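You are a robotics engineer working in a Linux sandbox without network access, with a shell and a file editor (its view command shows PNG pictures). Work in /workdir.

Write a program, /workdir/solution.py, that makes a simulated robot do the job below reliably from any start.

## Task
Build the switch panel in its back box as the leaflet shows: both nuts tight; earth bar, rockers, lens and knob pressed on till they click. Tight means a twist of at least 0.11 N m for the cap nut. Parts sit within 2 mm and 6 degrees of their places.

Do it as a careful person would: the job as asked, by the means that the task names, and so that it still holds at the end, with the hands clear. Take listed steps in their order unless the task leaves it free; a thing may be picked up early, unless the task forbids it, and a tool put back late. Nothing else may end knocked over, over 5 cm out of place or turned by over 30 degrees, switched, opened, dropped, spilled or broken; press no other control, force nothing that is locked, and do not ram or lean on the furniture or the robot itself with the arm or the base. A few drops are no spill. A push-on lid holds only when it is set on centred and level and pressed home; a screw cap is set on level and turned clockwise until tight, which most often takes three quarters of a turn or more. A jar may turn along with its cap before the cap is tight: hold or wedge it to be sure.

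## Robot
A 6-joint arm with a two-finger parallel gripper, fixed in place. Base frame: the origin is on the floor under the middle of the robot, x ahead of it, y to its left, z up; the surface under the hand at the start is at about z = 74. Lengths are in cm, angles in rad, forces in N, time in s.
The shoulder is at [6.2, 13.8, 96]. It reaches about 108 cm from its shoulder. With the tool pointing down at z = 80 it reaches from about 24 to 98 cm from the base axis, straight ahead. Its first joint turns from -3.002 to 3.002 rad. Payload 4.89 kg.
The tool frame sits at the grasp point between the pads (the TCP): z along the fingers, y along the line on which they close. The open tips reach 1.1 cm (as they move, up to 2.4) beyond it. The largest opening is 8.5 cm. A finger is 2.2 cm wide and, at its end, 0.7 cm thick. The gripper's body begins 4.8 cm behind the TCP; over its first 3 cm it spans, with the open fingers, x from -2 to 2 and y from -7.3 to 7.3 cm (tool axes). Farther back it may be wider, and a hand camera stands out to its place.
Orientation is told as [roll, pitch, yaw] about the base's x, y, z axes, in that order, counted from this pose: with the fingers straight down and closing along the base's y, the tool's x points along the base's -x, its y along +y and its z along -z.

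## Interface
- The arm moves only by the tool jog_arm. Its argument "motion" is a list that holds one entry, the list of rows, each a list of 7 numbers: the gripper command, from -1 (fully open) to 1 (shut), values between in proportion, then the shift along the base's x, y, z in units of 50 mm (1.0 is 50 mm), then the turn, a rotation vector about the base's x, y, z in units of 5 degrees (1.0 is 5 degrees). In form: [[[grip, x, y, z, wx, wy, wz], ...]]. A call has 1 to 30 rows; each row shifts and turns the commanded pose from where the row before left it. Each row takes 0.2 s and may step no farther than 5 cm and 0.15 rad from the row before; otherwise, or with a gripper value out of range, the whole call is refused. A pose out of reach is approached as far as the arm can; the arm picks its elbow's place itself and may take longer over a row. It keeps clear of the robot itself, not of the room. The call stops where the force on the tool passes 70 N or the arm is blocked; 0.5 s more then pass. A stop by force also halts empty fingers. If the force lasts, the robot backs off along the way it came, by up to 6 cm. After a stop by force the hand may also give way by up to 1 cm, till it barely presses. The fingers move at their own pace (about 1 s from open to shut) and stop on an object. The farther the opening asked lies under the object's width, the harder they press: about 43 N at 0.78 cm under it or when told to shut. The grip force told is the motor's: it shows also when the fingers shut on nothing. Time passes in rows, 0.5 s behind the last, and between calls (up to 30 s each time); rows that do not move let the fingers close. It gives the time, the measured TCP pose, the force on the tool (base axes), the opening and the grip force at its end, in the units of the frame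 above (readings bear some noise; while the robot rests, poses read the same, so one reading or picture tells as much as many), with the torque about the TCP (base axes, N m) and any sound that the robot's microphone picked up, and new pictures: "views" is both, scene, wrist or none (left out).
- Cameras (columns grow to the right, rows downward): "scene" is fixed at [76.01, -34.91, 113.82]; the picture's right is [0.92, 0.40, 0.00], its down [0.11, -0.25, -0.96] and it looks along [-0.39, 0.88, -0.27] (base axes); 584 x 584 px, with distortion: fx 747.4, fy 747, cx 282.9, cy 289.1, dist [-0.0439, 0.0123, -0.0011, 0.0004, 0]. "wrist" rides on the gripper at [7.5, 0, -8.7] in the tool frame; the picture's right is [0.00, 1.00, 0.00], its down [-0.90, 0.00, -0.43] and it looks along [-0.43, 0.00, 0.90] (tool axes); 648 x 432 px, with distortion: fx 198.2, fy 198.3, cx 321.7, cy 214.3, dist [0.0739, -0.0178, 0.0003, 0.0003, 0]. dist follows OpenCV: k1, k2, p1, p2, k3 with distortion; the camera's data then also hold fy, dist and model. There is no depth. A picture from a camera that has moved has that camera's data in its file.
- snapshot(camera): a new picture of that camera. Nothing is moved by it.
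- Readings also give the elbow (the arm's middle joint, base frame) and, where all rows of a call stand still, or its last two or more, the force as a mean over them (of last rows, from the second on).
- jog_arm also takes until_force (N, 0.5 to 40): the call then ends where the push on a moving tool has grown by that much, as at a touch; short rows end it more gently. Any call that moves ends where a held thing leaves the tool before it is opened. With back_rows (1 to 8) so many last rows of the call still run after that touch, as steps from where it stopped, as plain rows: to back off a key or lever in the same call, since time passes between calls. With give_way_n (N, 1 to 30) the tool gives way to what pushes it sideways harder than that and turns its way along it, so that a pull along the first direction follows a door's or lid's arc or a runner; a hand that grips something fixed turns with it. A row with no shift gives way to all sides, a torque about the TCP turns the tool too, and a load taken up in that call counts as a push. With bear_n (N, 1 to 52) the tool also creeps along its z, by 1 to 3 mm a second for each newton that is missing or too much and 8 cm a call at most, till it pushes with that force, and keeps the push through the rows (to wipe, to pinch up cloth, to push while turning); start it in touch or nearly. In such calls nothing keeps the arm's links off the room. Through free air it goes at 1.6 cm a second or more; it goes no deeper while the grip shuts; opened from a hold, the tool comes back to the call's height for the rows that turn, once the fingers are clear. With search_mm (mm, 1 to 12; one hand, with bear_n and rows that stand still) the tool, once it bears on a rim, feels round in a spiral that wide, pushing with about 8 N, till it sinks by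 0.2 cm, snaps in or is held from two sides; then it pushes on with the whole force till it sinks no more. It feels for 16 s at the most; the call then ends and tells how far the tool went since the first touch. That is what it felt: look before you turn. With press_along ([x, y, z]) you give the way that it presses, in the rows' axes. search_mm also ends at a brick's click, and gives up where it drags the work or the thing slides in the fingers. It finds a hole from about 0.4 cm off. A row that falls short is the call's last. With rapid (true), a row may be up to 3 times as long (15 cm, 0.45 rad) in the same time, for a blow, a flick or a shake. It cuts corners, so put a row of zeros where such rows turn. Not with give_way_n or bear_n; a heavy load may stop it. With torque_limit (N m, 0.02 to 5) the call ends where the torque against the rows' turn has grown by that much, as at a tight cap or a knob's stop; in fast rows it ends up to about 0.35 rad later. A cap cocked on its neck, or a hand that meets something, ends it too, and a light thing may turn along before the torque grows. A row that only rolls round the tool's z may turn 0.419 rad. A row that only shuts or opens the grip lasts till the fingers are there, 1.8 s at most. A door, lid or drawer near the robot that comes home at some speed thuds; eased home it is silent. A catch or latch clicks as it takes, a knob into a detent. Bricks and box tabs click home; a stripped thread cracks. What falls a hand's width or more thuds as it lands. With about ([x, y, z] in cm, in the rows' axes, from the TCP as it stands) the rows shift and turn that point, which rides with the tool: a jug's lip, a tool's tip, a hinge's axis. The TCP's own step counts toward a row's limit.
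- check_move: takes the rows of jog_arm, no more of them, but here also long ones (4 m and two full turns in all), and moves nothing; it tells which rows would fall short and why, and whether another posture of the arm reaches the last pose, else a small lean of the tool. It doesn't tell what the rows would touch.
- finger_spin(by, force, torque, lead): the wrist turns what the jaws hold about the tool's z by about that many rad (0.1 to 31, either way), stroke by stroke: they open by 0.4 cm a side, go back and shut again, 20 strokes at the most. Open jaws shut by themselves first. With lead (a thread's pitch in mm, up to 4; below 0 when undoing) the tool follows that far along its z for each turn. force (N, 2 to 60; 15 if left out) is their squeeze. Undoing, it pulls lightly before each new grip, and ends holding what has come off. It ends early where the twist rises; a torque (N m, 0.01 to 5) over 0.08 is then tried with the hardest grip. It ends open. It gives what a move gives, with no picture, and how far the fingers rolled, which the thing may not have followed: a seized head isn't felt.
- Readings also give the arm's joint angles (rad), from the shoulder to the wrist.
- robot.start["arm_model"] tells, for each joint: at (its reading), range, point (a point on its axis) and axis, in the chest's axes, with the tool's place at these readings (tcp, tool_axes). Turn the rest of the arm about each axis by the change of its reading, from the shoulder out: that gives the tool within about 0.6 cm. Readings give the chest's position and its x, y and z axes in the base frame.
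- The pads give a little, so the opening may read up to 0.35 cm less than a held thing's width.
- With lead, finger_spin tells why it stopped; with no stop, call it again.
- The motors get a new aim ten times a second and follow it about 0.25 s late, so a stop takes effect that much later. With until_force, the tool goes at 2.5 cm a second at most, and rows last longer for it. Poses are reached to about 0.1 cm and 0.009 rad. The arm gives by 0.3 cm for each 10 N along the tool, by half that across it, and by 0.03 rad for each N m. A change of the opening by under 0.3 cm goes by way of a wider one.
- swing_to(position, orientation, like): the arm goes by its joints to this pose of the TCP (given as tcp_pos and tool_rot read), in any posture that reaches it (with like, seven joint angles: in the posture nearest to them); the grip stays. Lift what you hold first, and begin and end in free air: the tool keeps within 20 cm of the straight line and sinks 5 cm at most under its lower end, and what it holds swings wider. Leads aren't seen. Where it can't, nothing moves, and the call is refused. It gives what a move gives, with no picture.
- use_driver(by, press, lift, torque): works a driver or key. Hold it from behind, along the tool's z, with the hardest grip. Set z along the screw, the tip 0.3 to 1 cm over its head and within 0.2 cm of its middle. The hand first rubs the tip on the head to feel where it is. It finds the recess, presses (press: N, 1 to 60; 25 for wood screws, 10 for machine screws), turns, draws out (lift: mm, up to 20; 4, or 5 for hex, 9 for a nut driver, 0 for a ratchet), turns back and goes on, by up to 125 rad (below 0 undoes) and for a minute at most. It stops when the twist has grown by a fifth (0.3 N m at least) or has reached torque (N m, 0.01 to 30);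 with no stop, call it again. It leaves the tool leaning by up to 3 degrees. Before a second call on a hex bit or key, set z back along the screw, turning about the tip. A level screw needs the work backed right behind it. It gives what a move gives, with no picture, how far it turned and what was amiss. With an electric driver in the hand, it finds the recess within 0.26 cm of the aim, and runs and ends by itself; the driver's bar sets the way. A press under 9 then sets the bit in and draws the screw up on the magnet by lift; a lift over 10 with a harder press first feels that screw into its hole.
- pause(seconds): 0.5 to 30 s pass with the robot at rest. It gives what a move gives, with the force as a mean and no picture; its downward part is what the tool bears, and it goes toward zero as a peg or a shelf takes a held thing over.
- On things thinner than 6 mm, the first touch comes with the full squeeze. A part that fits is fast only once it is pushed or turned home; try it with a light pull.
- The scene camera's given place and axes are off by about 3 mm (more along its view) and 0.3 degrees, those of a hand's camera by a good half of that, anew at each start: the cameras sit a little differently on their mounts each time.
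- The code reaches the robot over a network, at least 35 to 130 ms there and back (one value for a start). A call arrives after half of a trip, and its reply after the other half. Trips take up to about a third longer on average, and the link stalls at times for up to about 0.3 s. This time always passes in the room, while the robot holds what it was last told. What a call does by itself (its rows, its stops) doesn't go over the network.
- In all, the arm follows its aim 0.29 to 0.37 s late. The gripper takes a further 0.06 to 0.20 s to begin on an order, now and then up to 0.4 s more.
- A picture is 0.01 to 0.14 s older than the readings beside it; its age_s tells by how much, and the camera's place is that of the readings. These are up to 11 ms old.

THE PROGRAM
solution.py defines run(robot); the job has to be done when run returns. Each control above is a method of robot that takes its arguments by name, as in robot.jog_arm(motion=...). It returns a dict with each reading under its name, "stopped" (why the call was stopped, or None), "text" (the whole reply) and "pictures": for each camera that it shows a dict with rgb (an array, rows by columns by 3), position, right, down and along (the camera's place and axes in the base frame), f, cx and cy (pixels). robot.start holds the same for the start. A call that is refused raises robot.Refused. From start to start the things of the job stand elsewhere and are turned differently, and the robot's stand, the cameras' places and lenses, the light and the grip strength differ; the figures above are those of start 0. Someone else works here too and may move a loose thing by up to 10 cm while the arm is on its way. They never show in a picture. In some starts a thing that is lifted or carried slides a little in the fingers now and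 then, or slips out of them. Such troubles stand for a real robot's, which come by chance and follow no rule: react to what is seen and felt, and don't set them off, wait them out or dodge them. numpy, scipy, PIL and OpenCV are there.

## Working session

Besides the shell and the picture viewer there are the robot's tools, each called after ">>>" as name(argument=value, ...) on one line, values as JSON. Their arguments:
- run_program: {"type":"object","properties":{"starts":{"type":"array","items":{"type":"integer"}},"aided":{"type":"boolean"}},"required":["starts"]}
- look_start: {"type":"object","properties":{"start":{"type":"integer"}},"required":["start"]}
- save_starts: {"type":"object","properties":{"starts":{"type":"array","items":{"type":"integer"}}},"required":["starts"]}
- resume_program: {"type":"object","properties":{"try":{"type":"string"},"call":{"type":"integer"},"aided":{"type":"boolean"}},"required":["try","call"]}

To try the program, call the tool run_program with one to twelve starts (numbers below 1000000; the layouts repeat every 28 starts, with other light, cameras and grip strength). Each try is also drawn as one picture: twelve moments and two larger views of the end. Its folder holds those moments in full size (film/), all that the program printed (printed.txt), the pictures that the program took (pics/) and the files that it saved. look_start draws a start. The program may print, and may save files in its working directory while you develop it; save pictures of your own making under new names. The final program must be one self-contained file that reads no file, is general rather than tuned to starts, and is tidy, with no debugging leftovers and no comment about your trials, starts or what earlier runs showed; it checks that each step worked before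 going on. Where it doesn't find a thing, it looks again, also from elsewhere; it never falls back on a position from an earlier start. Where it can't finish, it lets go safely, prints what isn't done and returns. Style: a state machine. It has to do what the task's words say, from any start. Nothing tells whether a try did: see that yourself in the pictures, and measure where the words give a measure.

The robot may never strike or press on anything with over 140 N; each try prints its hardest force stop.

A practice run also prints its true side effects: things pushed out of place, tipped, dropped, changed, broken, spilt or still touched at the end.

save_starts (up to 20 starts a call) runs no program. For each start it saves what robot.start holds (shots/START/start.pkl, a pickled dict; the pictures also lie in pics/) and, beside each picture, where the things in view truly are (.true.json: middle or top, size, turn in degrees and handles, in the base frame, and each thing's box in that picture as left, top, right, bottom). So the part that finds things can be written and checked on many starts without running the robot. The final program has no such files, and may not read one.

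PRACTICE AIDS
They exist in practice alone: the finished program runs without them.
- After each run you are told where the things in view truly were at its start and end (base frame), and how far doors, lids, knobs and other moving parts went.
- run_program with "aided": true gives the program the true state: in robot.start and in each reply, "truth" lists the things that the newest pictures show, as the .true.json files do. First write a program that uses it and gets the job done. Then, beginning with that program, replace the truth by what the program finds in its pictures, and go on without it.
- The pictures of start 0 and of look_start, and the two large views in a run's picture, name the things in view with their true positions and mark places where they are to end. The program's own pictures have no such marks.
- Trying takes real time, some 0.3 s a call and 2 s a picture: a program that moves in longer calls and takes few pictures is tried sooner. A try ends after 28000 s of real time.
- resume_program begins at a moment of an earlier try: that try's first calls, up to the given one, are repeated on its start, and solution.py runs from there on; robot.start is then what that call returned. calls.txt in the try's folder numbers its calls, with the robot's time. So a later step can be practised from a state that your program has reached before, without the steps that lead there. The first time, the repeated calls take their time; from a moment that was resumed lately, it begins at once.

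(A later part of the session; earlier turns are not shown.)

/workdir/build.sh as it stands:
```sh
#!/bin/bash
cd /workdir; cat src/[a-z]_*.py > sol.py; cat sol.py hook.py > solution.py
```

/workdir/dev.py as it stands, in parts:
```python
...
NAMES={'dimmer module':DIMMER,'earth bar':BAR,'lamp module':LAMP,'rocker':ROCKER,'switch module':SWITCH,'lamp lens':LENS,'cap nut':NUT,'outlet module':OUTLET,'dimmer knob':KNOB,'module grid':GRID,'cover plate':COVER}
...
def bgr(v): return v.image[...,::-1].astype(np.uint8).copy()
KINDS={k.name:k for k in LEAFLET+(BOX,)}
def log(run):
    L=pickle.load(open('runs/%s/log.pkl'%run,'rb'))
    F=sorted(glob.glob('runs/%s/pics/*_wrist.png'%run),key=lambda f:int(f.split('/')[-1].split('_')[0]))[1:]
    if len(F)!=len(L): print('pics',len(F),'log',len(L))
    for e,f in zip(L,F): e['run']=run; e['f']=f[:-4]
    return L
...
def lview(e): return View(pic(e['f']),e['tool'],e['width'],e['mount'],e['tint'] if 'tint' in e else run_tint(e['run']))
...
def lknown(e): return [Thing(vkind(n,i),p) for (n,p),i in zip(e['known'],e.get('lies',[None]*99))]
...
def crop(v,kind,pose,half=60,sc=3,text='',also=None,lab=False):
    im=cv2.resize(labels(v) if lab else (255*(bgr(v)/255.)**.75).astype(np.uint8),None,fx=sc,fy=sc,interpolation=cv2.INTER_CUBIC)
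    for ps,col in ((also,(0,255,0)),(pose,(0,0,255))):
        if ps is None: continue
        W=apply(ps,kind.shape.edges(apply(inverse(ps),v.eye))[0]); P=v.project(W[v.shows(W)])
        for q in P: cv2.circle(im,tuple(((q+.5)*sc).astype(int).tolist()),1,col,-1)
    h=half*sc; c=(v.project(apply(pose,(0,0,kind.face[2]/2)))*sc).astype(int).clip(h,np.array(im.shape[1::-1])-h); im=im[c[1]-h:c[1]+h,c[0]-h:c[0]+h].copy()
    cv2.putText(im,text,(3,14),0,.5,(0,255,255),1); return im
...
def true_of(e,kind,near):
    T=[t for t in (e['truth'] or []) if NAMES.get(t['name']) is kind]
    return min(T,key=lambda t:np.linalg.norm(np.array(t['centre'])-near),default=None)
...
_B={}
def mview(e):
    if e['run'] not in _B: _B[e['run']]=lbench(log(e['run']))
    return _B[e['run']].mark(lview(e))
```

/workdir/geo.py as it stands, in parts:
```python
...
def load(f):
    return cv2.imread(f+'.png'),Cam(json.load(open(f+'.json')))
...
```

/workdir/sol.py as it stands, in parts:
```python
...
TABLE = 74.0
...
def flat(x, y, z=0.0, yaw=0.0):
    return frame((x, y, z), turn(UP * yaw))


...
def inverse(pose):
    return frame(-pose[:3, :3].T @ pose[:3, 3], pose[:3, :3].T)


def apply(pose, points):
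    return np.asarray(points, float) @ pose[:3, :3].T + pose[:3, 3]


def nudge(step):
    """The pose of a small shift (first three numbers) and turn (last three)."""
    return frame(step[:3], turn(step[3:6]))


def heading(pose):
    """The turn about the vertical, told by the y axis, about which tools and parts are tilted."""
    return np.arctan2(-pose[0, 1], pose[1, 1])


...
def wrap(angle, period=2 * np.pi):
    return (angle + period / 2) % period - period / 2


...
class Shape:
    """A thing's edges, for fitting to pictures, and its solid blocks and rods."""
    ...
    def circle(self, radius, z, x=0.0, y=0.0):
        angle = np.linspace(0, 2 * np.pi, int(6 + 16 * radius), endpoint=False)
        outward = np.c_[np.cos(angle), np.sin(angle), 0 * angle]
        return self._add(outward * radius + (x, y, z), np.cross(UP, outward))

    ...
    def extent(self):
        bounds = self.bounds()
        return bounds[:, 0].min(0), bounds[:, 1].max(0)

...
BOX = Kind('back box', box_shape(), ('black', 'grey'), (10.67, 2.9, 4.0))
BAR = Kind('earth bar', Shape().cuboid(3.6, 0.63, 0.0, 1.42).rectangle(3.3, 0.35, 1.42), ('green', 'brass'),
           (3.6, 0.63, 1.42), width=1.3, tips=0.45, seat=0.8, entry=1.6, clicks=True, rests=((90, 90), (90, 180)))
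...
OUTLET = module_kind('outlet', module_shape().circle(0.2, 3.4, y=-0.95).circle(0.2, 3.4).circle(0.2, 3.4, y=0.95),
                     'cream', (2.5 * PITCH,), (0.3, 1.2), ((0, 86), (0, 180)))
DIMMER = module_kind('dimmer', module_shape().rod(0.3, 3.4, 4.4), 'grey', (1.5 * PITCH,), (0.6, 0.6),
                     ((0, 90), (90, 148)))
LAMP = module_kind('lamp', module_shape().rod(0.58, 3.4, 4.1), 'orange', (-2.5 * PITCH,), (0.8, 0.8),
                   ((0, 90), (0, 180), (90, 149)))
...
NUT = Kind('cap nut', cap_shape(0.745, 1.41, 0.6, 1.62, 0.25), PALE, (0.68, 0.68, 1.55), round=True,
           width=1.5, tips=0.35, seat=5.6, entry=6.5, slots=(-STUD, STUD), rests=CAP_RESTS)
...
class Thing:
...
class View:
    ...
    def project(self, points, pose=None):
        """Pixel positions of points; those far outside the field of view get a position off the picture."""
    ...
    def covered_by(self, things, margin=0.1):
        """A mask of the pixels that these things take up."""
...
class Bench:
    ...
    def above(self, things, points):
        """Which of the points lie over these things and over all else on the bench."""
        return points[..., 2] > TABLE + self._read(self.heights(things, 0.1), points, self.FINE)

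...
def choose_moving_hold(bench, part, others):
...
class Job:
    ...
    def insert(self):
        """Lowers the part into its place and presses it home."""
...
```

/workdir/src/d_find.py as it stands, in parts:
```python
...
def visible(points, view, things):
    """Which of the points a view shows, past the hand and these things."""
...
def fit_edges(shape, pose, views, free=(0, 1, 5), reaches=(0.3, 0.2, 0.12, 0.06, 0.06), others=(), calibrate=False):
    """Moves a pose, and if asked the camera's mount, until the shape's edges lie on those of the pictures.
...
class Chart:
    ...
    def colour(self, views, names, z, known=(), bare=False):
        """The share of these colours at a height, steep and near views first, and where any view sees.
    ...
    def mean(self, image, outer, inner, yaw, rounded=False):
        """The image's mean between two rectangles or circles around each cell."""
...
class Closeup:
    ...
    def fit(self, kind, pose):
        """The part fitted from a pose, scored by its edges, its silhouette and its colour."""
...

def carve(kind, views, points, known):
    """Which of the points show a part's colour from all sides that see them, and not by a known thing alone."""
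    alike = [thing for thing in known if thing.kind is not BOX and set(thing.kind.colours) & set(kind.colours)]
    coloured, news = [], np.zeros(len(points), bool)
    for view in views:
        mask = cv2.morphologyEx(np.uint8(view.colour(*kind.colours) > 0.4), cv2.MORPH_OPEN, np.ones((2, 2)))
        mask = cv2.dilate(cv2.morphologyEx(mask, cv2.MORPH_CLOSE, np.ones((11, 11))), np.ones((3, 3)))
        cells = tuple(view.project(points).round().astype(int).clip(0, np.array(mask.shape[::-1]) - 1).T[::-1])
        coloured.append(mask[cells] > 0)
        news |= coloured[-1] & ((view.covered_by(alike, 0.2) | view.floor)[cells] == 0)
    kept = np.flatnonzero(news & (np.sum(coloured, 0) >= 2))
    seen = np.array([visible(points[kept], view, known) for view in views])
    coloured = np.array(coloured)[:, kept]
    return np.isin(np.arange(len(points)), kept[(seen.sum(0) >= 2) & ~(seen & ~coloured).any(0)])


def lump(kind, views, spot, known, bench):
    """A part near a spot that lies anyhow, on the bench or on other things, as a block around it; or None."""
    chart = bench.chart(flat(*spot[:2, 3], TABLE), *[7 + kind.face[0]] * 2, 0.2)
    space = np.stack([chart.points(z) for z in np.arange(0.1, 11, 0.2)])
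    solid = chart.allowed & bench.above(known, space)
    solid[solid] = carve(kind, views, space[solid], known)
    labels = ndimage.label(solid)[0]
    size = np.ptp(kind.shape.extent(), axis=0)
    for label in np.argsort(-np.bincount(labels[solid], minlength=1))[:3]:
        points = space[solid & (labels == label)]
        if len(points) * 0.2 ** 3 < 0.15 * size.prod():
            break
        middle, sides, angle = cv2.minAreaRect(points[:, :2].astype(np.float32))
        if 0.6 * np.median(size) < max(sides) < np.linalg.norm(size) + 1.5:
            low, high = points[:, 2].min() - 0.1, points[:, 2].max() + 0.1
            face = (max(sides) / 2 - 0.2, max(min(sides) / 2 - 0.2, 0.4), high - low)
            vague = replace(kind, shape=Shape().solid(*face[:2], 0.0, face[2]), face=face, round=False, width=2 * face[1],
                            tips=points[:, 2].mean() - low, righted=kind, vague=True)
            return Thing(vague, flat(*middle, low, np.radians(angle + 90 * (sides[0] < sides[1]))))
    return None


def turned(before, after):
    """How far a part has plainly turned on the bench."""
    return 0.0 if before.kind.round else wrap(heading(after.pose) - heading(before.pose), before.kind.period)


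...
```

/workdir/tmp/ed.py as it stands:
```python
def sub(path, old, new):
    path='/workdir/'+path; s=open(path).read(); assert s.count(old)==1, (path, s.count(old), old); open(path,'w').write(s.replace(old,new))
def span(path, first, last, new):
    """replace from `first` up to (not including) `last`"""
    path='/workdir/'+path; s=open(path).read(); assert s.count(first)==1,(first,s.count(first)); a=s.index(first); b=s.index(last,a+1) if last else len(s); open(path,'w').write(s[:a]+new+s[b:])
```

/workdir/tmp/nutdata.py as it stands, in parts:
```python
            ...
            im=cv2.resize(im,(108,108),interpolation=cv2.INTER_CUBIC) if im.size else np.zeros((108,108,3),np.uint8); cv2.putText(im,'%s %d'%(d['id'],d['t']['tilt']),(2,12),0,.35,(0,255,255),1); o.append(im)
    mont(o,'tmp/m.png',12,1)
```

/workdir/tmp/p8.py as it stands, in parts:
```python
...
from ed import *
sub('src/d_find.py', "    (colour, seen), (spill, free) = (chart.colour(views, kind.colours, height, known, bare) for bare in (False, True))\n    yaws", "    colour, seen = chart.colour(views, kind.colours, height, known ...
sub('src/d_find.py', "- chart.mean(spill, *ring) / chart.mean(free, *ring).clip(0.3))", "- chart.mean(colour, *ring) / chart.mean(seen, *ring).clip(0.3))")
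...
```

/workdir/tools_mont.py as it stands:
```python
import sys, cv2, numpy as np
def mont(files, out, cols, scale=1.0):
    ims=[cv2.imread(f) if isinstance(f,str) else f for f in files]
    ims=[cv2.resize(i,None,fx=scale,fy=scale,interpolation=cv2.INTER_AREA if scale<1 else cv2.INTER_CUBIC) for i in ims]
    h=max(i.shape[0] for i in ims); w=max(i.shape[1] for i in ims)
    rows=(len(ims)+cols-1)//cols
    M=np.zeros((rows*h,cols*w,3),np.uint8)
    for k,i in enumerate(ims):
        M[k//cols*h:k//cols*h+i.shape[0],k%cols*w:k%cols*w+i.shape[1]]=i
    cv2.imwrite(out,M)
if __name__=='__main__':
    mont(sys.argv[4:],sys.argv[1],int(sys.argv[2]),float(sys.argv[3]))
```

```bash
cd /workdir; for r in runs/020_*; do echo "== $r"; grep -v "^ *$" $r/printed.txt | grep -v "held \|over left\|touch left\|pressed left\|seat \|^box\|slipped out\|-> SEARCH\|search -> CHOOSE\|snap\|shut on nothing" | sed -n '2,15p' | cut -c1-135; done
```

```text
== runs/020_start87
  [23] survey -> CHOOSE
[23] t53 earth bar @[17.2  6.4] fit 2.9
DROP earth bar d 2.9
   LOST at [2.7 1.1 7.6] from [17.3  6.4  0. ]
   lump [3.7 0.9 4.2] at [ 2.8 -0.5  0.8] yaw 170 | true tilt 90 at [ 2.9 -0.6  1.9] d 1.7
There is no room to take the earth bar.
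  [43] choose -> SURVEY
  [55] survey -> CHOOSE
   examined 0 0.11 moved 0.4 | true tilt 90 at [ 2.9 -0.6  1.9] d 50.3
   lump [2.7 2.1 4. ] at [52.5  2.5  0. ] yaw 185 | true tilt 90 at [ 2.9 -0.6  1.9] d 50.3
There is no room to take the earth bar.
  [73] choose -> SURVEY
  [86] survey -> CHOOSE
   examined 0 0.10 moved 2.0 | true tilt 90 at [ 2.9 -0.6  1.9] d 50.0
== runs/020_start89
  [23] survey -> CHOOSE
[23] t54 earth bar @[23.2  2.1] fit 2.9
DROP earth bar d 0.9
   LOST at [0.9 0.1 7.4] from [23.2  2.1  0. ]
   lump [3.7 0.9 4. ] at [0.9 0.1 0.8] yaw 180 | true tilt 5 at [0.8 0.1 1.8] d 0.1
[44] t134 earth bar @[0.9 0.1] MOVE w7.4 tilt 0.00 8.5
   examined 0 0.69 moved 0.0 | true tilt 0 at [19.2  9.9  0.7] d 0.0
[64] t186 earth bar @[19.3 10. ] fit 2.9
[83] t226 grid @[-0.4 -9.9] fit 7.4
DROP grid d 1.6
   LOST at [ 0.  -1.7  7.5] from [-0.4 -9.9  0. ]
   lump [10.7  3.1  7.2] at [ 0.3 -7.6  0. ] yaw 181 | true tilt 0 at [ 0.3 -7.9  0.4] d 6.3
There is no room to take the grid.
  [106] choose -> SURVEY
== runs/020_start90
  [23] survey -> CHOOSE
[23] t54 earth bar @[34.4 13.9] MOVE w1.3 tilt 0.26 2.9
[35] t115 earth bar @[34.3 -0.3] fit 2.9
DROP earth bar d 0.3
   LOST at [0.4 0.  5.9] from [34.3 -0.3  0. ]
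   lump [3.7 0.9 4.2] at [0.3 0.1 0.8] yaw 183 | true tilt 0 at [ 0.3 -0.   2. ] d 0.1
[56] t160 earth bar @[0.3 0.1] MOVE w7.4 tilt 0.00 8.5
   examined 0 0.55 moved 0.0 | true tilt 0 at [27.3 -1.4  0.7] d 0.1
[77] t219 earth bar @[27.2 -1.3] fit 2.9
[97] t264 grid @[ -0.  -11.4] fit 7.4
DROP grid d 0.2
   LOST at [-0.1 -0.1  7.5] from [  0.  -11.5   0. ]
   lump [10.6  2.9  9. ] at [-0.   0.1  0.8] yaw 180 | true tilt 0 at [-0.   0.1  4.4] d 0.2
[118] t309 grid @[-0.   0.1] MOVE w5.8 tilt 0.00 7.4
== runs/020_start91
  [23] survey -> CHOOSE
[23] t56 earth bar @[33.1  0.4] fit 2.1
DROP earth bar d 4.4
   LOST at [ 4.4 -0.2  7.5] from [33.1  0.4  0. ]
   lump [3.8 0.8 4. ] at [4.2 1.4 0.8] yaw 180 | true tilt 120 at [4.1 1.5 1.7] d 1.7
There is no room to take the earth bar.
  [45] choose -> SURVEY
  [57] survey -> CHOOSE
   examined 0 0.12 moved 0.3 | true tilt 120 at [4.1 1.5 1.7] d 48.8
   lump [2.8 2.  4.8] at [52.3  2.3  0. ] yaw 186 | true tilt 120 at [4.1 1.5 1.7] d 48.8
There is no room to take the earth bar.
  [74] choose -> SURVEY
  [87] survey -> CHOOSE
   examined 0 0.10 moved 1.6 | true tilt 120 at [4.1 1.5 1.7] d 48.3
== runs/020_start92
  [23] survey -> CHOOSE
[23] t54 earth bar @[21.4  6. ] fit 2.9
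DROP earth bar d 1.8
   LOST at [1.7 0.5 7.5] from [21.4  6.   0. ]
   lump [3.8 0.7 3.8] at [2.1 1.5 0.8] yaw 180 | true tilt 31 at [2.2 1.6 1.7] d 1.2
[43] t130 earth bar @[2.1 1.5] MOVE w7.5 tilt 0.00 8.5
   examined 0 0.62 moved 0.5 | true tilt 0 at [18.1  0.1  0.7] d 0.4
[66] t197 earth bar @[18.1  0.1] fit 2.9
[86] t241 grid @[  9.4 -10.4] fit 7.4
DROP grid d 2.3
   LOST at [ 1.5 -1.7  7.4] from [  9.4 -10.5   0. ]
   lump [10.7  4.   9.6] at [ 1.7 -0.7  0. ] yaw 169 | true tilt 0 at [ 1.5 -1.7  4.4] d 0.1
There is no room to take the grid.
  [107] choose -> SURVEY
== runs/020_start93
  [23] survey -> CHOOSE
[23] t57 earth bar @[19.4 -3. ] fit 2.9
DROP earth bar d 4.1
   LOST at [ 4.2 -0.6  7.5] from [19.4 -3.   0. ]
   lump [3.8 0.7 4. ] at [4.2 1.4 0.8] yaw 180 | true tilt 114 at [4.3 1.7 1.7] d 2.3
There is no room to take the earth bar.
  [44] choose -> SURVEY
  [56] survey -> CHOOSE
   examined 0 0.09 moved 0.3 | true tilt 114 at [4.3 1.7 1.7] d 48.5
   lump [2.8 1.9 4.2] at [52.5  2.3  0. ] yaw 184 | true tilt 114 at [4.3 1.7 1.7] d 48.5
There is no room to take the earth bar.
  [74] choose -> SURVEY
  [87] survey -> CHOOSE
   examined 90 0.06 moved 1.9 | true tilt 114 at [4.3 1.7 1.7] d 46.1
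== runs/020_start94
  [23] survey -> CHOOSE
[23] t55 earth bar @[ 32.1 -12.4] fit 2.9
DROP earth bar d 4.3
   LOST at [ 3.9 -1.6  7.6] from [ 32.1 -12.5   0. ]
   lump [3.8 0.6 3.8] at [2.8 1.5 0.8] yaw 180 | true tilt 90 at [2.9 1.7 1.4] d 3.5
There is no room to take the earth bar.
  [44] choose -> SURVEY
  [56] survey -> CHOOSE
   examined 0 0.11 moved 0.5 | true tilt 90 at [2.9 1.7 1.4] d 50.0
   lump [2.8 2.  4.6] at [52.5  2.3  0. ] yaw 185 | true tilt 90 at [2.9 1.7 1.4] d 50.0
There is no room to take the earth bar.
  [74] choose -> SURVEY
  [87] survey -> CHOOSE
   examined 0 0.09 moved 1.9 | true tilt 90 at [2.9 1.7 1.4] d 47.7
== runs/020_start95
  [23] survey -> CHOOSE
[23] t54 earth bar @[35.  11.5] fit 2.9
DROP earth bar d 1.7
   LOST at [1.7 0.5 7.5] from [35.  11.5  0. ]
   lump [3.7 0.9 4.2] at [ 1.5 -0.3  0.8] yaw 175 | true tilt 96 at [ 1.4 -0.3  1.8] d 0.9
[44] t135 earth bar @[ 1.5 -0.3] MOVE w7.4 tilt 0.00 8.5
   lump [3.7 0.9 4.2] at [ 1.  -0.2  0.8] yaw 176 | true tilt 90 at [ 0.9 -0.2  1.9] d 0.6
[62] t183 earth bar @[ 1.  -0.2] MOVE w7.4 tilt 0.00 8.5
   examined 90 0.49 moved 0.1 | true tilt 90 at [20.8  5.6  0.6] d 0.1
[87] t262 earth bar @[20.8  5.6] RIGHT w7.2 tilt -0.86 8.5
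   examined 0 0.59 moved 0.0 | true tilt 0 at [21.5  5.5  0.7] d 0.1
[109] t322 earth bar @[21.6  5.5] fit 2.9
[130] t370 grid @[  5.3 -12.5] fit 7.4
DROP grid d 1.2
== runs/020_start96
  [23] survey -> CHOOSE
[23] t55 earth bar @[32.9 -1.7] fit 2.9
DROP earth bar d 2.8
   LOST at [ 2.7 -0.2  7.4] from [32.9 -1.7  0. ]
   lump [3.7 0.9 4.2] at [2.8 0.1 0.8] yaw 180 | true tilt 7 at [ 2.9 -0.   1.9] d 0.2
There is no room to take the earth bar.
  [45] choose -> SURVEY
  [57] survey -> CHOOSE
   examined 0 0.11 moved 0.4 | true tilt 7 at [ 2.9 -0.   1.9] d 49.9
   lump [2.8 1.8 3.8] at [52.5  2.3  0. ] yaw 182 | true tilt 7 at [ 2.9 -0.   1.9] d 49.9
There is no room to take the earth bar.
  [75] choose -> SURVEY
  [88] survey -> CHOOSE
   examined 0 0.11 moved 1.7 | true tilt 7 at [ 2.9 -0.   1.9] d 48.4
== runs/020_start97
  [23] survey -> CHOOSE
[23] t53 earth bar @[20.6  4.8] fit 2.9
DROP earth bar d 1.7
   LOST at [1.7 0.5 7.5] from [20.6  4.7  0. ]
   lump [3.7 0.9 3.8] at [0.1 0.1 0.8] yaw 180 | true tilt 54 at [-0.   0.2  1.7] d 1.7
[44] t129 earth bar @[0.1 0.1] MOVE w7.4 tilt 0.00 8.5
   examined 180 0.48 moved 0.8 | true tilt 90 at [17.7 -1.3  0.6] d 0.6
[66] t182 earth bar @[17.6 -1.2] RIGHT w7.2 tilt -0.86 8.5
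   examined 180 0.52 moved 0.2 | true tilt 180 at [21.1 -2.5  0.7] d 0.2
[89] t243 earth bar @[21.1 -2.5] RIGHT w7.2 tilt 0.71 8.5
   examined 180 0.51 moved 0.1 | true tilt 90 at [20.4 -1.8  0.6] d 0.0
[113] t307 earth bar @[20.4 -1.8] RIGHT w7.2 tilt -0.86 8.5
   examined 180 0.57 moved 0.0 | true tilt 180 at [21.4 -3.7  0.7] d 0.0
[134] t360 earth bar @[21.4 -3.6] RIGHT w7.2 tilt -0.86 8.5
```

```bash
cd /workdir && cat > tmp/d2.sh <<'E'
#!/bin/bash
# usage: d2.sh RUN FROMPATTERN COUNT
grep -v "^ *$" runs/$1/printed.txt | grep -v "held \|over left\|touch left\|pressed left\|seat \|^box\|slipped out\|-> SEARCH\|search -> CHOOSE\|snap\|shut on nothing\|spun\|probe\|torque asked" | sed -n "/$2/,\$p" | head -$3 | cut -c1-${W:-125}
E
chmod +x tmp/d2.sh; tmp/d2.sh 020_start90 "118" 45; echo; tmp/d2.sh 020_start95 "DROP grid" 12; echo;  tmp/d2.sh 020_start97 "\[134" 24
```

```text
[118] t309 grid @[-0.   0.1] MOVE w5.8 tilt 0.00 7.4
   lump [10.6  3.   9. ] at [-0.   0.1  0.8] yaw 180 | true tilt 0 at [-0.   0.1  4.4] d 0.0
[136] t375 grid @[-0.   0.1] MOVE w5.9 tilt 0.00 7.5
[152] t451 grid @[ 46.6 -15.5] fit 7.4
[172] t491 switch @[-24.9  -8.8] fit 5.4
[190] t528 switch @[ -5.2 -18.4] fit 5.4
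[210] t571 switch @[-16.6  -8.2] fit 5.4
DROP switch d 1.7
   LOST at [-0.3 -0.7  7.1] from [-16.6  -8.3   0. ]
   lump None | true tilt 0 at [-1.2 -0.1  4.4] d 1.1
   examined 69 0.05 moved 2.8 | true tilt 0 at [-3.8 -0.1  4.4] d 21.8
   lump None | true tilt 0 at [-3.8 -0.1  4.4] d 21.8
  [250] search -> SURVEY
  [262] survey -> CHOOSE
   examined 83 0.00 moved 2.9 | true tilt 0 at [-1.2 -0.1  4.4] d 7.9
   lump [3.3 1.4 6.2] at [-0.9 -1.4  4.8] yaw 177 | true tilt 0 at [-1.2 -0.1  4.4] d 7.9
[277] t787 switch @[-0.9 -1.4] MOVE w6.5 tilt 0.00 8.1
   lump None | true tilt 0 at [-1.2 -0.1  4.4] d 1.3
   examined 103 0.10 moved 1.8 | true tilt 0 at [-1.2 -0.1  4.4] d 1.6
   lump None | true tilt 0 at [-1.2 -0.1  4.4] d 1.6
  [312] search -> SURVEY
  [324] survey -> CHOOSE
   examined 83 0.00 moved 3.0 | true tilt 0 at [-1.2 -0.1  4.4] d 7.9
   lump None | true tilt 0 at [-1.2 -0.1  4.4] d 7.9
  [340] search -> SURVEY
  [352] survey -> CHOOSE
  [352] choose -> SURVEY
  [364] survey -> CHOOSE
  [364] choose -> SURVEY
  [365] give_up -> DONE
Not fitted: switch, outlet, dimmer, lamp, cover, cap nut, cap nut, rocker, rocker, rocker, knob, lens.
calls 365 real 2740 cpu 511

DROP grid d 1.2
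   LOST at [ 0.5 -1.1  7.5] from [  5.3 -12.6   0. ]
   lump [10.8  2.9  7. ] at [ 0.9 -6.2  0. ] yaw 180 | true tilt 14 at [ 0.9 -6.3  1.1] d 5.2
There is no room to take the grid.
  [153] choose -> SURVEY
  [165] survey -> CHOOSE
There is no room to take the grid.
  [165] choose -> SURVEY
  [177] survey -> CHOOSE
There is no room to take the grid.
  [177] choose -> SURVEY
  [189] survey -> CHOOSE

[134] t360 earth bar @[21.4 -3.6] RIGHT w7.2 tilt -0.86 8.5
   examined 90 0.63 moved 0.1 | true tilt 90 at [21.6 -4.3  0.6] d 0.1
[154] t411 earth bar @[21.6 -4.2] RIGHT w7.2 tilt -0.86 8.5
   examined 0 0.60 moved 0.0 | true tilt 0 at [21.5 -5.   0.7] d 0.0
[178] t473 earth bar @[21.5 -5. ] fit 2.9
[196] t513 grid @[ -4.4 -10.5] fit 7.4
DROP grid d 1.6
   LOST at [-0.6 -1.4  7.5] from [ -4.4 -10.6   0. ]
   lump [10.7  3.   7.6] at [-0.4 -8.2  0. ] yaw 183 | true tilt 0 at [-0.3 -8.4  0.4] d 6.9
There is no room to take the grid.
  [217] choose -> SURVEY
  [229] survey -> CHOOSE
There is no room to take the grid.
  [229] choose -> SURVEY
  [241] survey -> CHOOSE
There is no room to take the grid.
  [241] choose -> SURVEY
  [253] survey -> CHOOSE
There is no room to take the grid.
  [253] choose -> SURVEY
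  [265] survey -> CHOOSE
There is no room to take the grid.
  [265] choose -> SURVEY
  [266] give_up -> DONE
```

```bash
cd /workdir && cat > tmp/sv.py <<'E'
import sys; sys.path.insert(0,'.')
from dev import *
# sv.py half run:a:b ...   crops of the search/examine views
half=int(sys.argv[1]); o=[]
for arg in sys.argv[2:]:
    run,a,b=arg.split(':'); 
    for e in log(run):
        if int(a)<=e['n']<=int(b) and e['part']:
            v=lview(e); k=KINDS[e['part'][0]]; t=true_of(e,k,e['part'][1][:3,3]); c=t['centre'] if t else e['part'][1][:3,3]
            p=v.project(np.array(c)).astype(int).clip(half,np.array([648,432])-half); im=(255*(bgr(v)/255.)**.75).astype(np.uint8)[p[1]-half:p[1]+half,p[0]-half:p[0]+half]
            im=cv2.resize(im,(300,300),interpolation=cv2.INTER_CUBIC); cv2.putText(im,'%s %d %s'%(run[9:],e['n'],e['state']),(2,14),0,.5,(0,255,255),1); o.append(im)
mont(o[:16],'tmp/m.png',4,1)
E
python3 tmp/sv.py 130 020_start92:99:107 020_start95:143:151 020_start89:98:106
```

```text
(no output)
```

View /workdir/tmp/m.png

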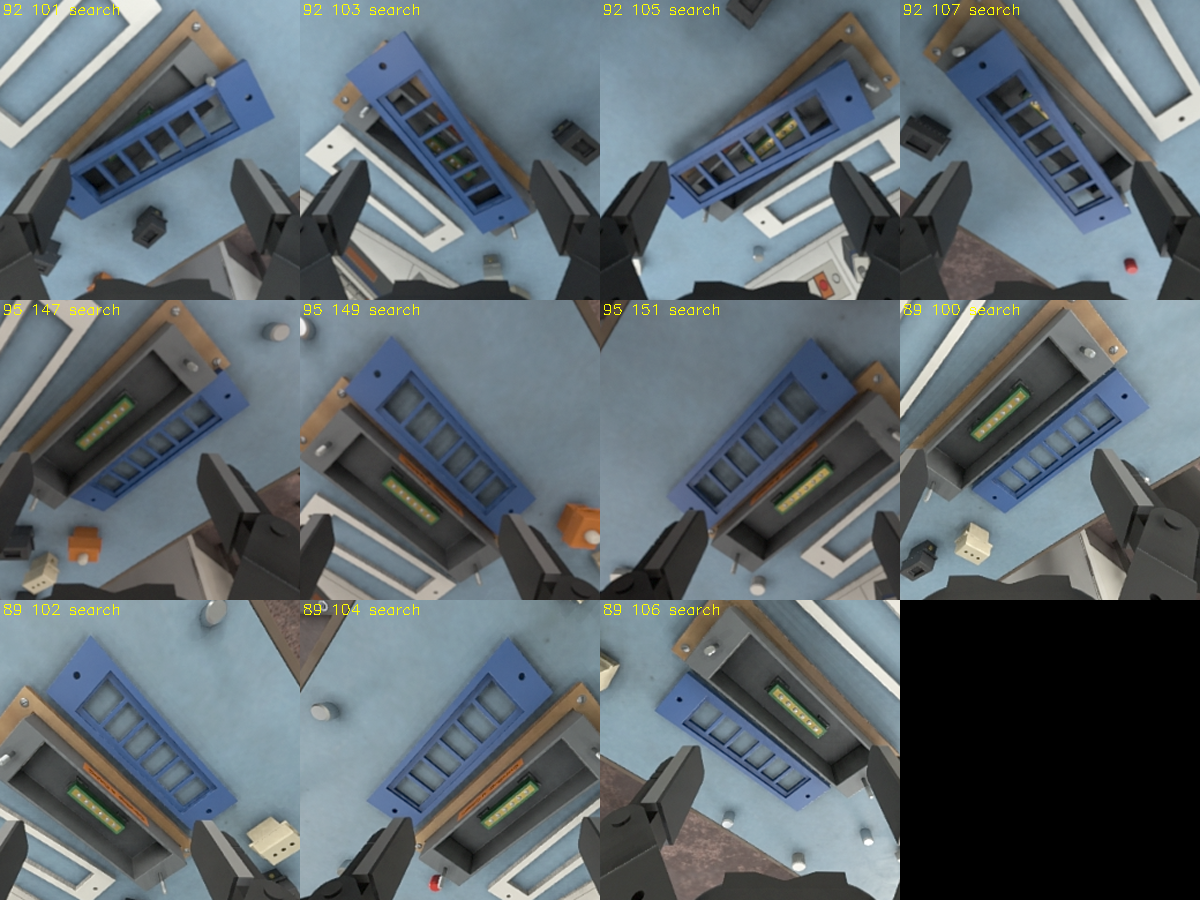

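```bash
cd /workdir && python3 - <<'E'
from dev import *
L=log('020_start90'); o=[]
for e in L:
    if 219<=e['n']<=230 and e['state']=='search' or 243<=e['n']<=250:
        v=lview(e); k=replace(NUT,shape=Shape().circle(.01,0)); p=e['box']@flat(-.5,-.5,6)
        o.append(np.hstack([crop(v,k,p,75,2,str(e['n'])),crop(v,k,p,75,2,'',lab=True)]))
mont(o[:8],'tmp/m.png',2,1)
E
```

```text
(no output)
```

View /workdir/tmp/m.png

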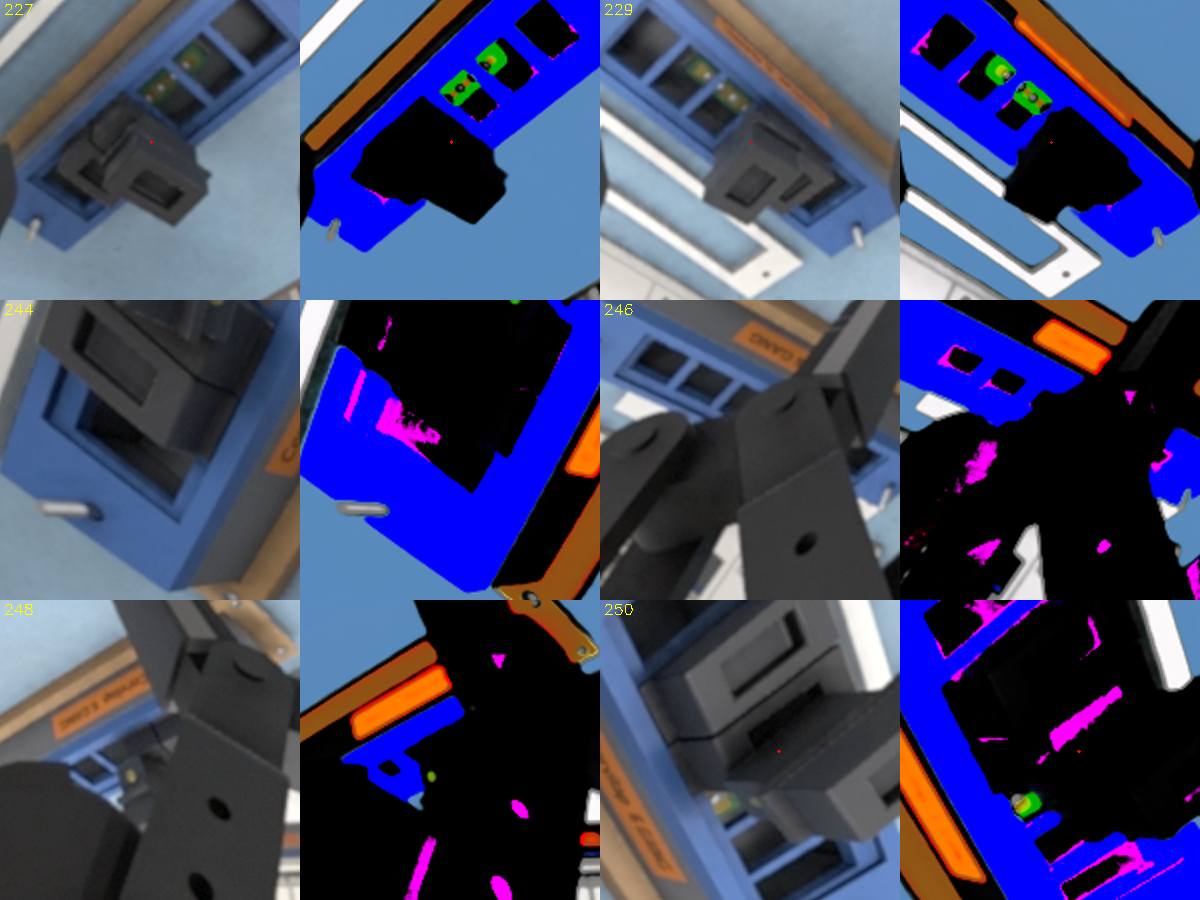

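```bash
cd /workdir && cat > tmp/lumpdata.py <<'E'
import sys; sys.path.insert(0,'.')
from dev import *
import dev,os
# first search after each loss: views, known, truth
def cases(run):
    f='tmp/lump_%s.pkl'%run
    if not os.path.exists(f):
        L=log(run); out=[]
        for i,e in enumerate(L[:-3]):
            if e['state']=='search' and L[i-1]['state'] in('gripped','carry','release','grasp') and all(x['state']=='search' for x in L[i:i+4]):
                G=L[i:i+4]; k=KINDS[e['part'][0]]; known=lknown(e)
                T=[t for x in G for t in x['truth'] or [] if NAMES.get(t['name']) is k and all(o.kind.upright is not k or np.linalg.norm(apply(o.pose,(0,0,k.height/2))-t['centre'])>.9 for o in known)]
                if T: out.append(dict(id='%s/%d'%(run[1:3]+run[9:],e['n']),i=i,t=min(T,key=lambda t:np.linalg.norm((t['centre']-e['part'][1][:3,3])[:2]))))
        pickle.dump(out,open(f,'wb'))
    out=pickle.load(open(f,'rb')); L=log(run)
    for c in out:
        G=L[c['i']:c['i']+4]; e=G[0]; c.update(V=[mview(x) for x in G],known=lknown(e),kind=KINDS[e['part'][0]],spot=e['part'][1],box=e['box'],bench=dev._B[run])
    return out
def show(c,h):
    B=inverse(c['box']); s='%s %s true %s tilt %s yaw %.0f'%(c['id'],c['kind'].name,apply(B,c['t']['centre']).round(1),c['t']['tilt'],np.degrees(wrap(np.radians(c['t']['yaw'])-heading(c['box']),np.pi)))
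    if h: s+=' | face %s mid %s tilt %.0f yaw %.0f sc %.2f'%(np.round(h.kind.face,1),apply(B@h.pose,(0,0,h.kind.tips)).round(1),np.degrees(np.arccos(h.pose[2,2].clip(-1,1))),np.degrees(wrap(heading(h.pose)-heading(c['box']),np.pi)),h.score)
    return s
def one(run):
    out=[]
    for c in cases(run):
        if ONLY and c['kind'].name not in ONLY: continue
        t=time.time(); h=lump(c['kind'],c['V'],c['spot'],c['known'],c['bench']); s=show(c,h)+' %.0fs'%(time.time()-t)
        if h and os.environ.get('HOLD'):
            ch=choose_moving_hold(c['bench'],h,c['known']); s+='\n      '+(ch and 'w%.1f tips %.1f x%.1f y%.1f yaw %.2f tilt %.2f open %.1f'%(ch[0].width,ch[0].tips+h.pose[2,3]-TABLE,ch[0].x,ch[0].y,ch[0].yaw,ch[0].tilt,ch[1]) or 'NO HOLD')
        out.append(s)
    return out
ONLY=[x for x in os.environ.get('ONLY','').split(',') if x]
if __name__=='__main__':
    from multiprocessing import Pool
    cv2.setNumThreads(1)
    with Pool(2) as P:
        for l in P.imap(one,[r.split('/')[-1] for r in sys.argv[1:]]):
            if l: print('\n'.join(l),flush=True)
E
python3 - <<'E'
import sys; sys.path.insert(0,'tmp')
from ed import *
span('src/d_find.py','def carve(','def turned(','''def carve(kind, views, points, known):
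    """Which of the points show a part's colour from all sides that see them, and not by a known thing alone."""
    alike = [thing for thing in known if thing.kind is not BOX and set(thing.kind.colours) & set(kind.colours)]
    gaps = np.ones((11, 11) if kind in (BAR, OUTLET, DIMMER, LAMP, NUT) else (3, 3))
    coloured, news = [], np.zeros(len(points), bool)
    for view in views:
        mask = cv2.morphologyEx(np.uint8(view.colour(*kind.colours) > 0.4), cv2.MORPH_OPEN, np.ones((2, 2)))
        mask = cv2.dilate(cv2.morphologyEx(mask, cv2.MORPH_CLOSE, gaps), np.ones((3, 3)))
        cells = tuple(view.project(points).round().astype(int).clip(0, np.array(mask.shape[::-1]) - 1).T[::-1])
        coloured.append(mask[cells] > 0)
        news |= coloured[-1] & ((view.covered_by(alike, 0.2) | view.floor)[cells] == 0)
    kept = np.flatnonzero(news & (np.sum(coloured, 0) >= 2))
    seen = np.array([visible(points[kept], view, known) for view in views])
    coloured = np.array(coloured)[:, kept]
    return np.isin(np.arange(len(points)), kept[(seen.sum(0) >= 2) & ~(seen & ~coloured).any(0)])


def lump(kind, views, spot, known, bench):
    """A part near a spot that lies anyhow, on the bench or on other things; or None."""
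    size = np.sort(np.ptp(kind.shape.extent(), axis=0))
    chart = bench.chart(flat(*spot[:2, 3], TABLE), *[8 + size[2] / 2] * 2, 0.2)
    space = np.stack([chart.points(z) for z in np.arange(0.1, 11, 0.2)])
    solid = chart.allowed & bench.above(known, space)
    solid[solid] = carve(kind, views, space[solid], known)
    core = ndimage.distance_transform_edt(solid, 0.2) > min(0.3 * size[0], 0.65)
    labels = ndimage.label(core)[0]
    for label in np.argsort(-np.bincount(labels[core], minlength=1))[:3]:
        points = space[solid & (ndimage.distance_transform_edt(labels != label, 0.2) < 0.45 * size[0])]
        if len(points) * 0.2 ** 3 < 0.15 * size.prod():
            break
        middle, sides, angle = cv2.minAreaRect(points[:, :2].astype(np.float32))
        low, level, high = points[:, 2].min() - 0.1, points[:, 2].mean(), points[:, 2].max() + 0.1
        yaw = np.radians(angle + 90 * (sides[0] < sides[1]))
        if not kind.rests:
            return leaning(kind, flat(*middle, level, yaw), views, known)
        if 0.5 * size[2] < max(sides) < np.linalg.norm(size) + 1.2 and min(sides) < np.hypot(*size[:2]) + 1.2:
            face = (max(sides) / 2 - 0.2, max(min(sides) / 2 - 0.2, 0.4), high - low)
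            vague = replace(kind, shape=Shape().solid(*face[:2], 0.0, face[2]), face=face, round=False,
                            width=2 * face[1], tips=level - low, righted=kind, vague=True)
            return Thing(vague, flat(*middle, low, yaw))
    return None


def leaning(kind, middle, views, known):
    """A plate that need not lie level, fitted from a guess of its middle; or None."""
    starts = [middle @ nudge((0, 0, z, roll, 0, 0)) for z in (-1.2, -0.4) for roll in (0, -0.3, 0.3, -0.6, 0.6)]
    pose, support = max((fit_edges(kind.shape, start, views, range(6), (0.8, 0.6, 0.4, 0.25, 0.12, 0.06, 0.06), known)
                         for start in starts), key=lambda fit: fit[1])
    return Thing(replace(kind, righted=kind, vague=True), pose, support) if support > 0.4 else None


''')
E
./build.sh; time python3 tmp/lumpdata.py runs/020_*
```

```text
2087/37 earth bar true [ 2.9 -0.6  1.9] tilt 90 yaw -10 | face [3.7 0.9 4. ] mid [ 2.8 -0.5  2.6] tilt 0 yaw -10 sc 0.00 4s
2089/38 earth bar true [0.8 0.1 1.8] tilt 5 yaw 2 | face [3.7 0.9 3.8] mid [0.9 0.1 2.4] tilt 0 yaw -0 sc 0.00 4s
2089/100 grid true [ 0.3 -7.9  0.4] tilt 0 yaw 1 | face [10.7  2.9  0.8] mid [ 0.4 -7.9  0.1] tilt 0 yaw 0 sc 0.95 31s
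2090/50 earth bar true [ 0.3 -0.   2. ] tilt 0 yaw 4 | face [3.7 0.9 3.8] mid [0.3 0.1 2.6] tilt 0 yaw 3 sc 0.00 4s
2090/112 grid true [-0.   0.1  4.4] tilt 0 yaw -0 | face [10.7  2.9  0.8] mid [-0.   0.1  4.2] tilt 0 yaw -0 sc 0.86 35s
2090/130 grid true [-0.   0.1  4.4] tilt 0 yaw -0 | face [10.7  2.9  0.8] mid [-0.   0.   4.2] tilt 0 yaw -0 sc 0.85 36s
2090/227 switch true [-0.2 -0.7  7.8] tilt 0 yaw 8 | face [2.5 1.5 5. ] mid [-0.3 -0.5  8.5] tilt 0 yaw -76 sc 0.00 15s
2090/290 switch true [-0.2 -0.7  7.8] tilt 0 yaw 8 | face [2.6 1.5 5. ] mid [-0.4 -0.5  8.5] tilt 0 yaw -75 sc 0.00 14s
2091/39 earth bar true [4.1 1.5 1.7] tilt 120 yaw 1 | face [3.8 0.8 3.4] mid [4.2 1.4 2.2] tilt 0 yaw -0 sc 0.00 3s
2092/37 earth bar true [2.2 1.6 1.7] tilt 31 yaw 1 | face [3.6 0.7 3.4] mid [2.3 1.4 2.4] tilt 0 yaw 1 sc 0.00 3s
2092/101 grid true [ 1.5 -1.7  4.4] tilt 0 yaw -11 | face [10.7  2.9  0.8] mid [ 1.5 -1.7  4.2] tilt 0 yaw -11 sc 0.93 35s
2093/38 earth bar true [4.3 1.7 1.7] tilt 114 yaw -0 | face [3.7 0.7 3.6] mid [4.3 1.4 2.3] tilt 0 yaw -0 sc 0.00 4s
2093/137 earth bar true [4.3 1.7 1.7] tilt 114 yaw -0 4s
2093/156 earth bar true [4.3 1.7 1.7] tilt 114 yaw -0 4s
2093/173 earth bar true [4.3 1.7 1.7] tilt 114 yaw -0 4s
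2093/209 earth bar true [4.3 1.7 1.7] tilt 114 yaw -0 | face [2.1 0.4 1. ] mid [53.   4.3  3.4] tilt 0 yaw 18 sc 0.00 5s
2094/38 earth bar true [2.9 1.7 1.4] tilt 90 yaw -0 | face [3.6 0.6 3.6] mid [2.9 1.5 2.3] tilt 0 yaw -0 sc 0.00 4s
2094/136 earth bar true [2.9 1.7 1.4] tilt 90 yaw -0 4s
2094/172 earth bar true [2.9 1.7 1.4] tilt 90 yaw -0 4s
2095/38 earth bar true [ 1.4 -0.3  1.8] tilt 96 yaw -4 | face [3.7 0.9 3.8] mid [ 1.5 -0.3  2.5] tilt 0 yaw -5 sc 0.00 3s
2095/56 earth bar true [ 0.9 -0.2  1.9] tilt 90 yaw -3 | face [3.7 0.9 4. ] mid [ 1.  -0.2  2.5] tilt 0 yaw -4 sc 0.00 3s
2095/147 grid true [ 0.9 -6.3  1.1] tilt 14 yaw -0 | face [10.7  2.9  0.8] mid [ 1.  -6.3  0.8] tilt 14 yaw -0 sc 0.92 29s
2096/39 earth bar true [ 2.9 -0.   1.9] tilt 7 yaw -0 | face [3.7 0.9 3.8] mid [2.8 0.1 2.5] tilt 0 yaw -0 sc 0.00 4s
2096/136 earth bar true [ 2.9 -0.   1.9] tilt 7 yaw -0 4s
2096/172 earth bar true [ 2.9 -0.   1.9] tilt 7 yaw -0 4s
2096/208 earth bar true [ 2.9 -0.   1.9] tilt 7 yaw -0 4s
2097/38 earth bar true [-0.   0.2  1.7] tilt 54 yaw -0 | face [3.7 0.9 3.2] mid [0.1 0.1 2.1] tilt 0 yaw -0 sc 0.00 4s
2097/211 grid true [-0.3 -8.4  0.4] tilt 0 yaw 2 | face [10.7  2.9  0.8] mid [-0.3 -8.3  0.2] tilt 0 yaw 2 sc 0.93 24s
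real	2m50.236s
user	5m8.262s
sys	0m9.342s
```

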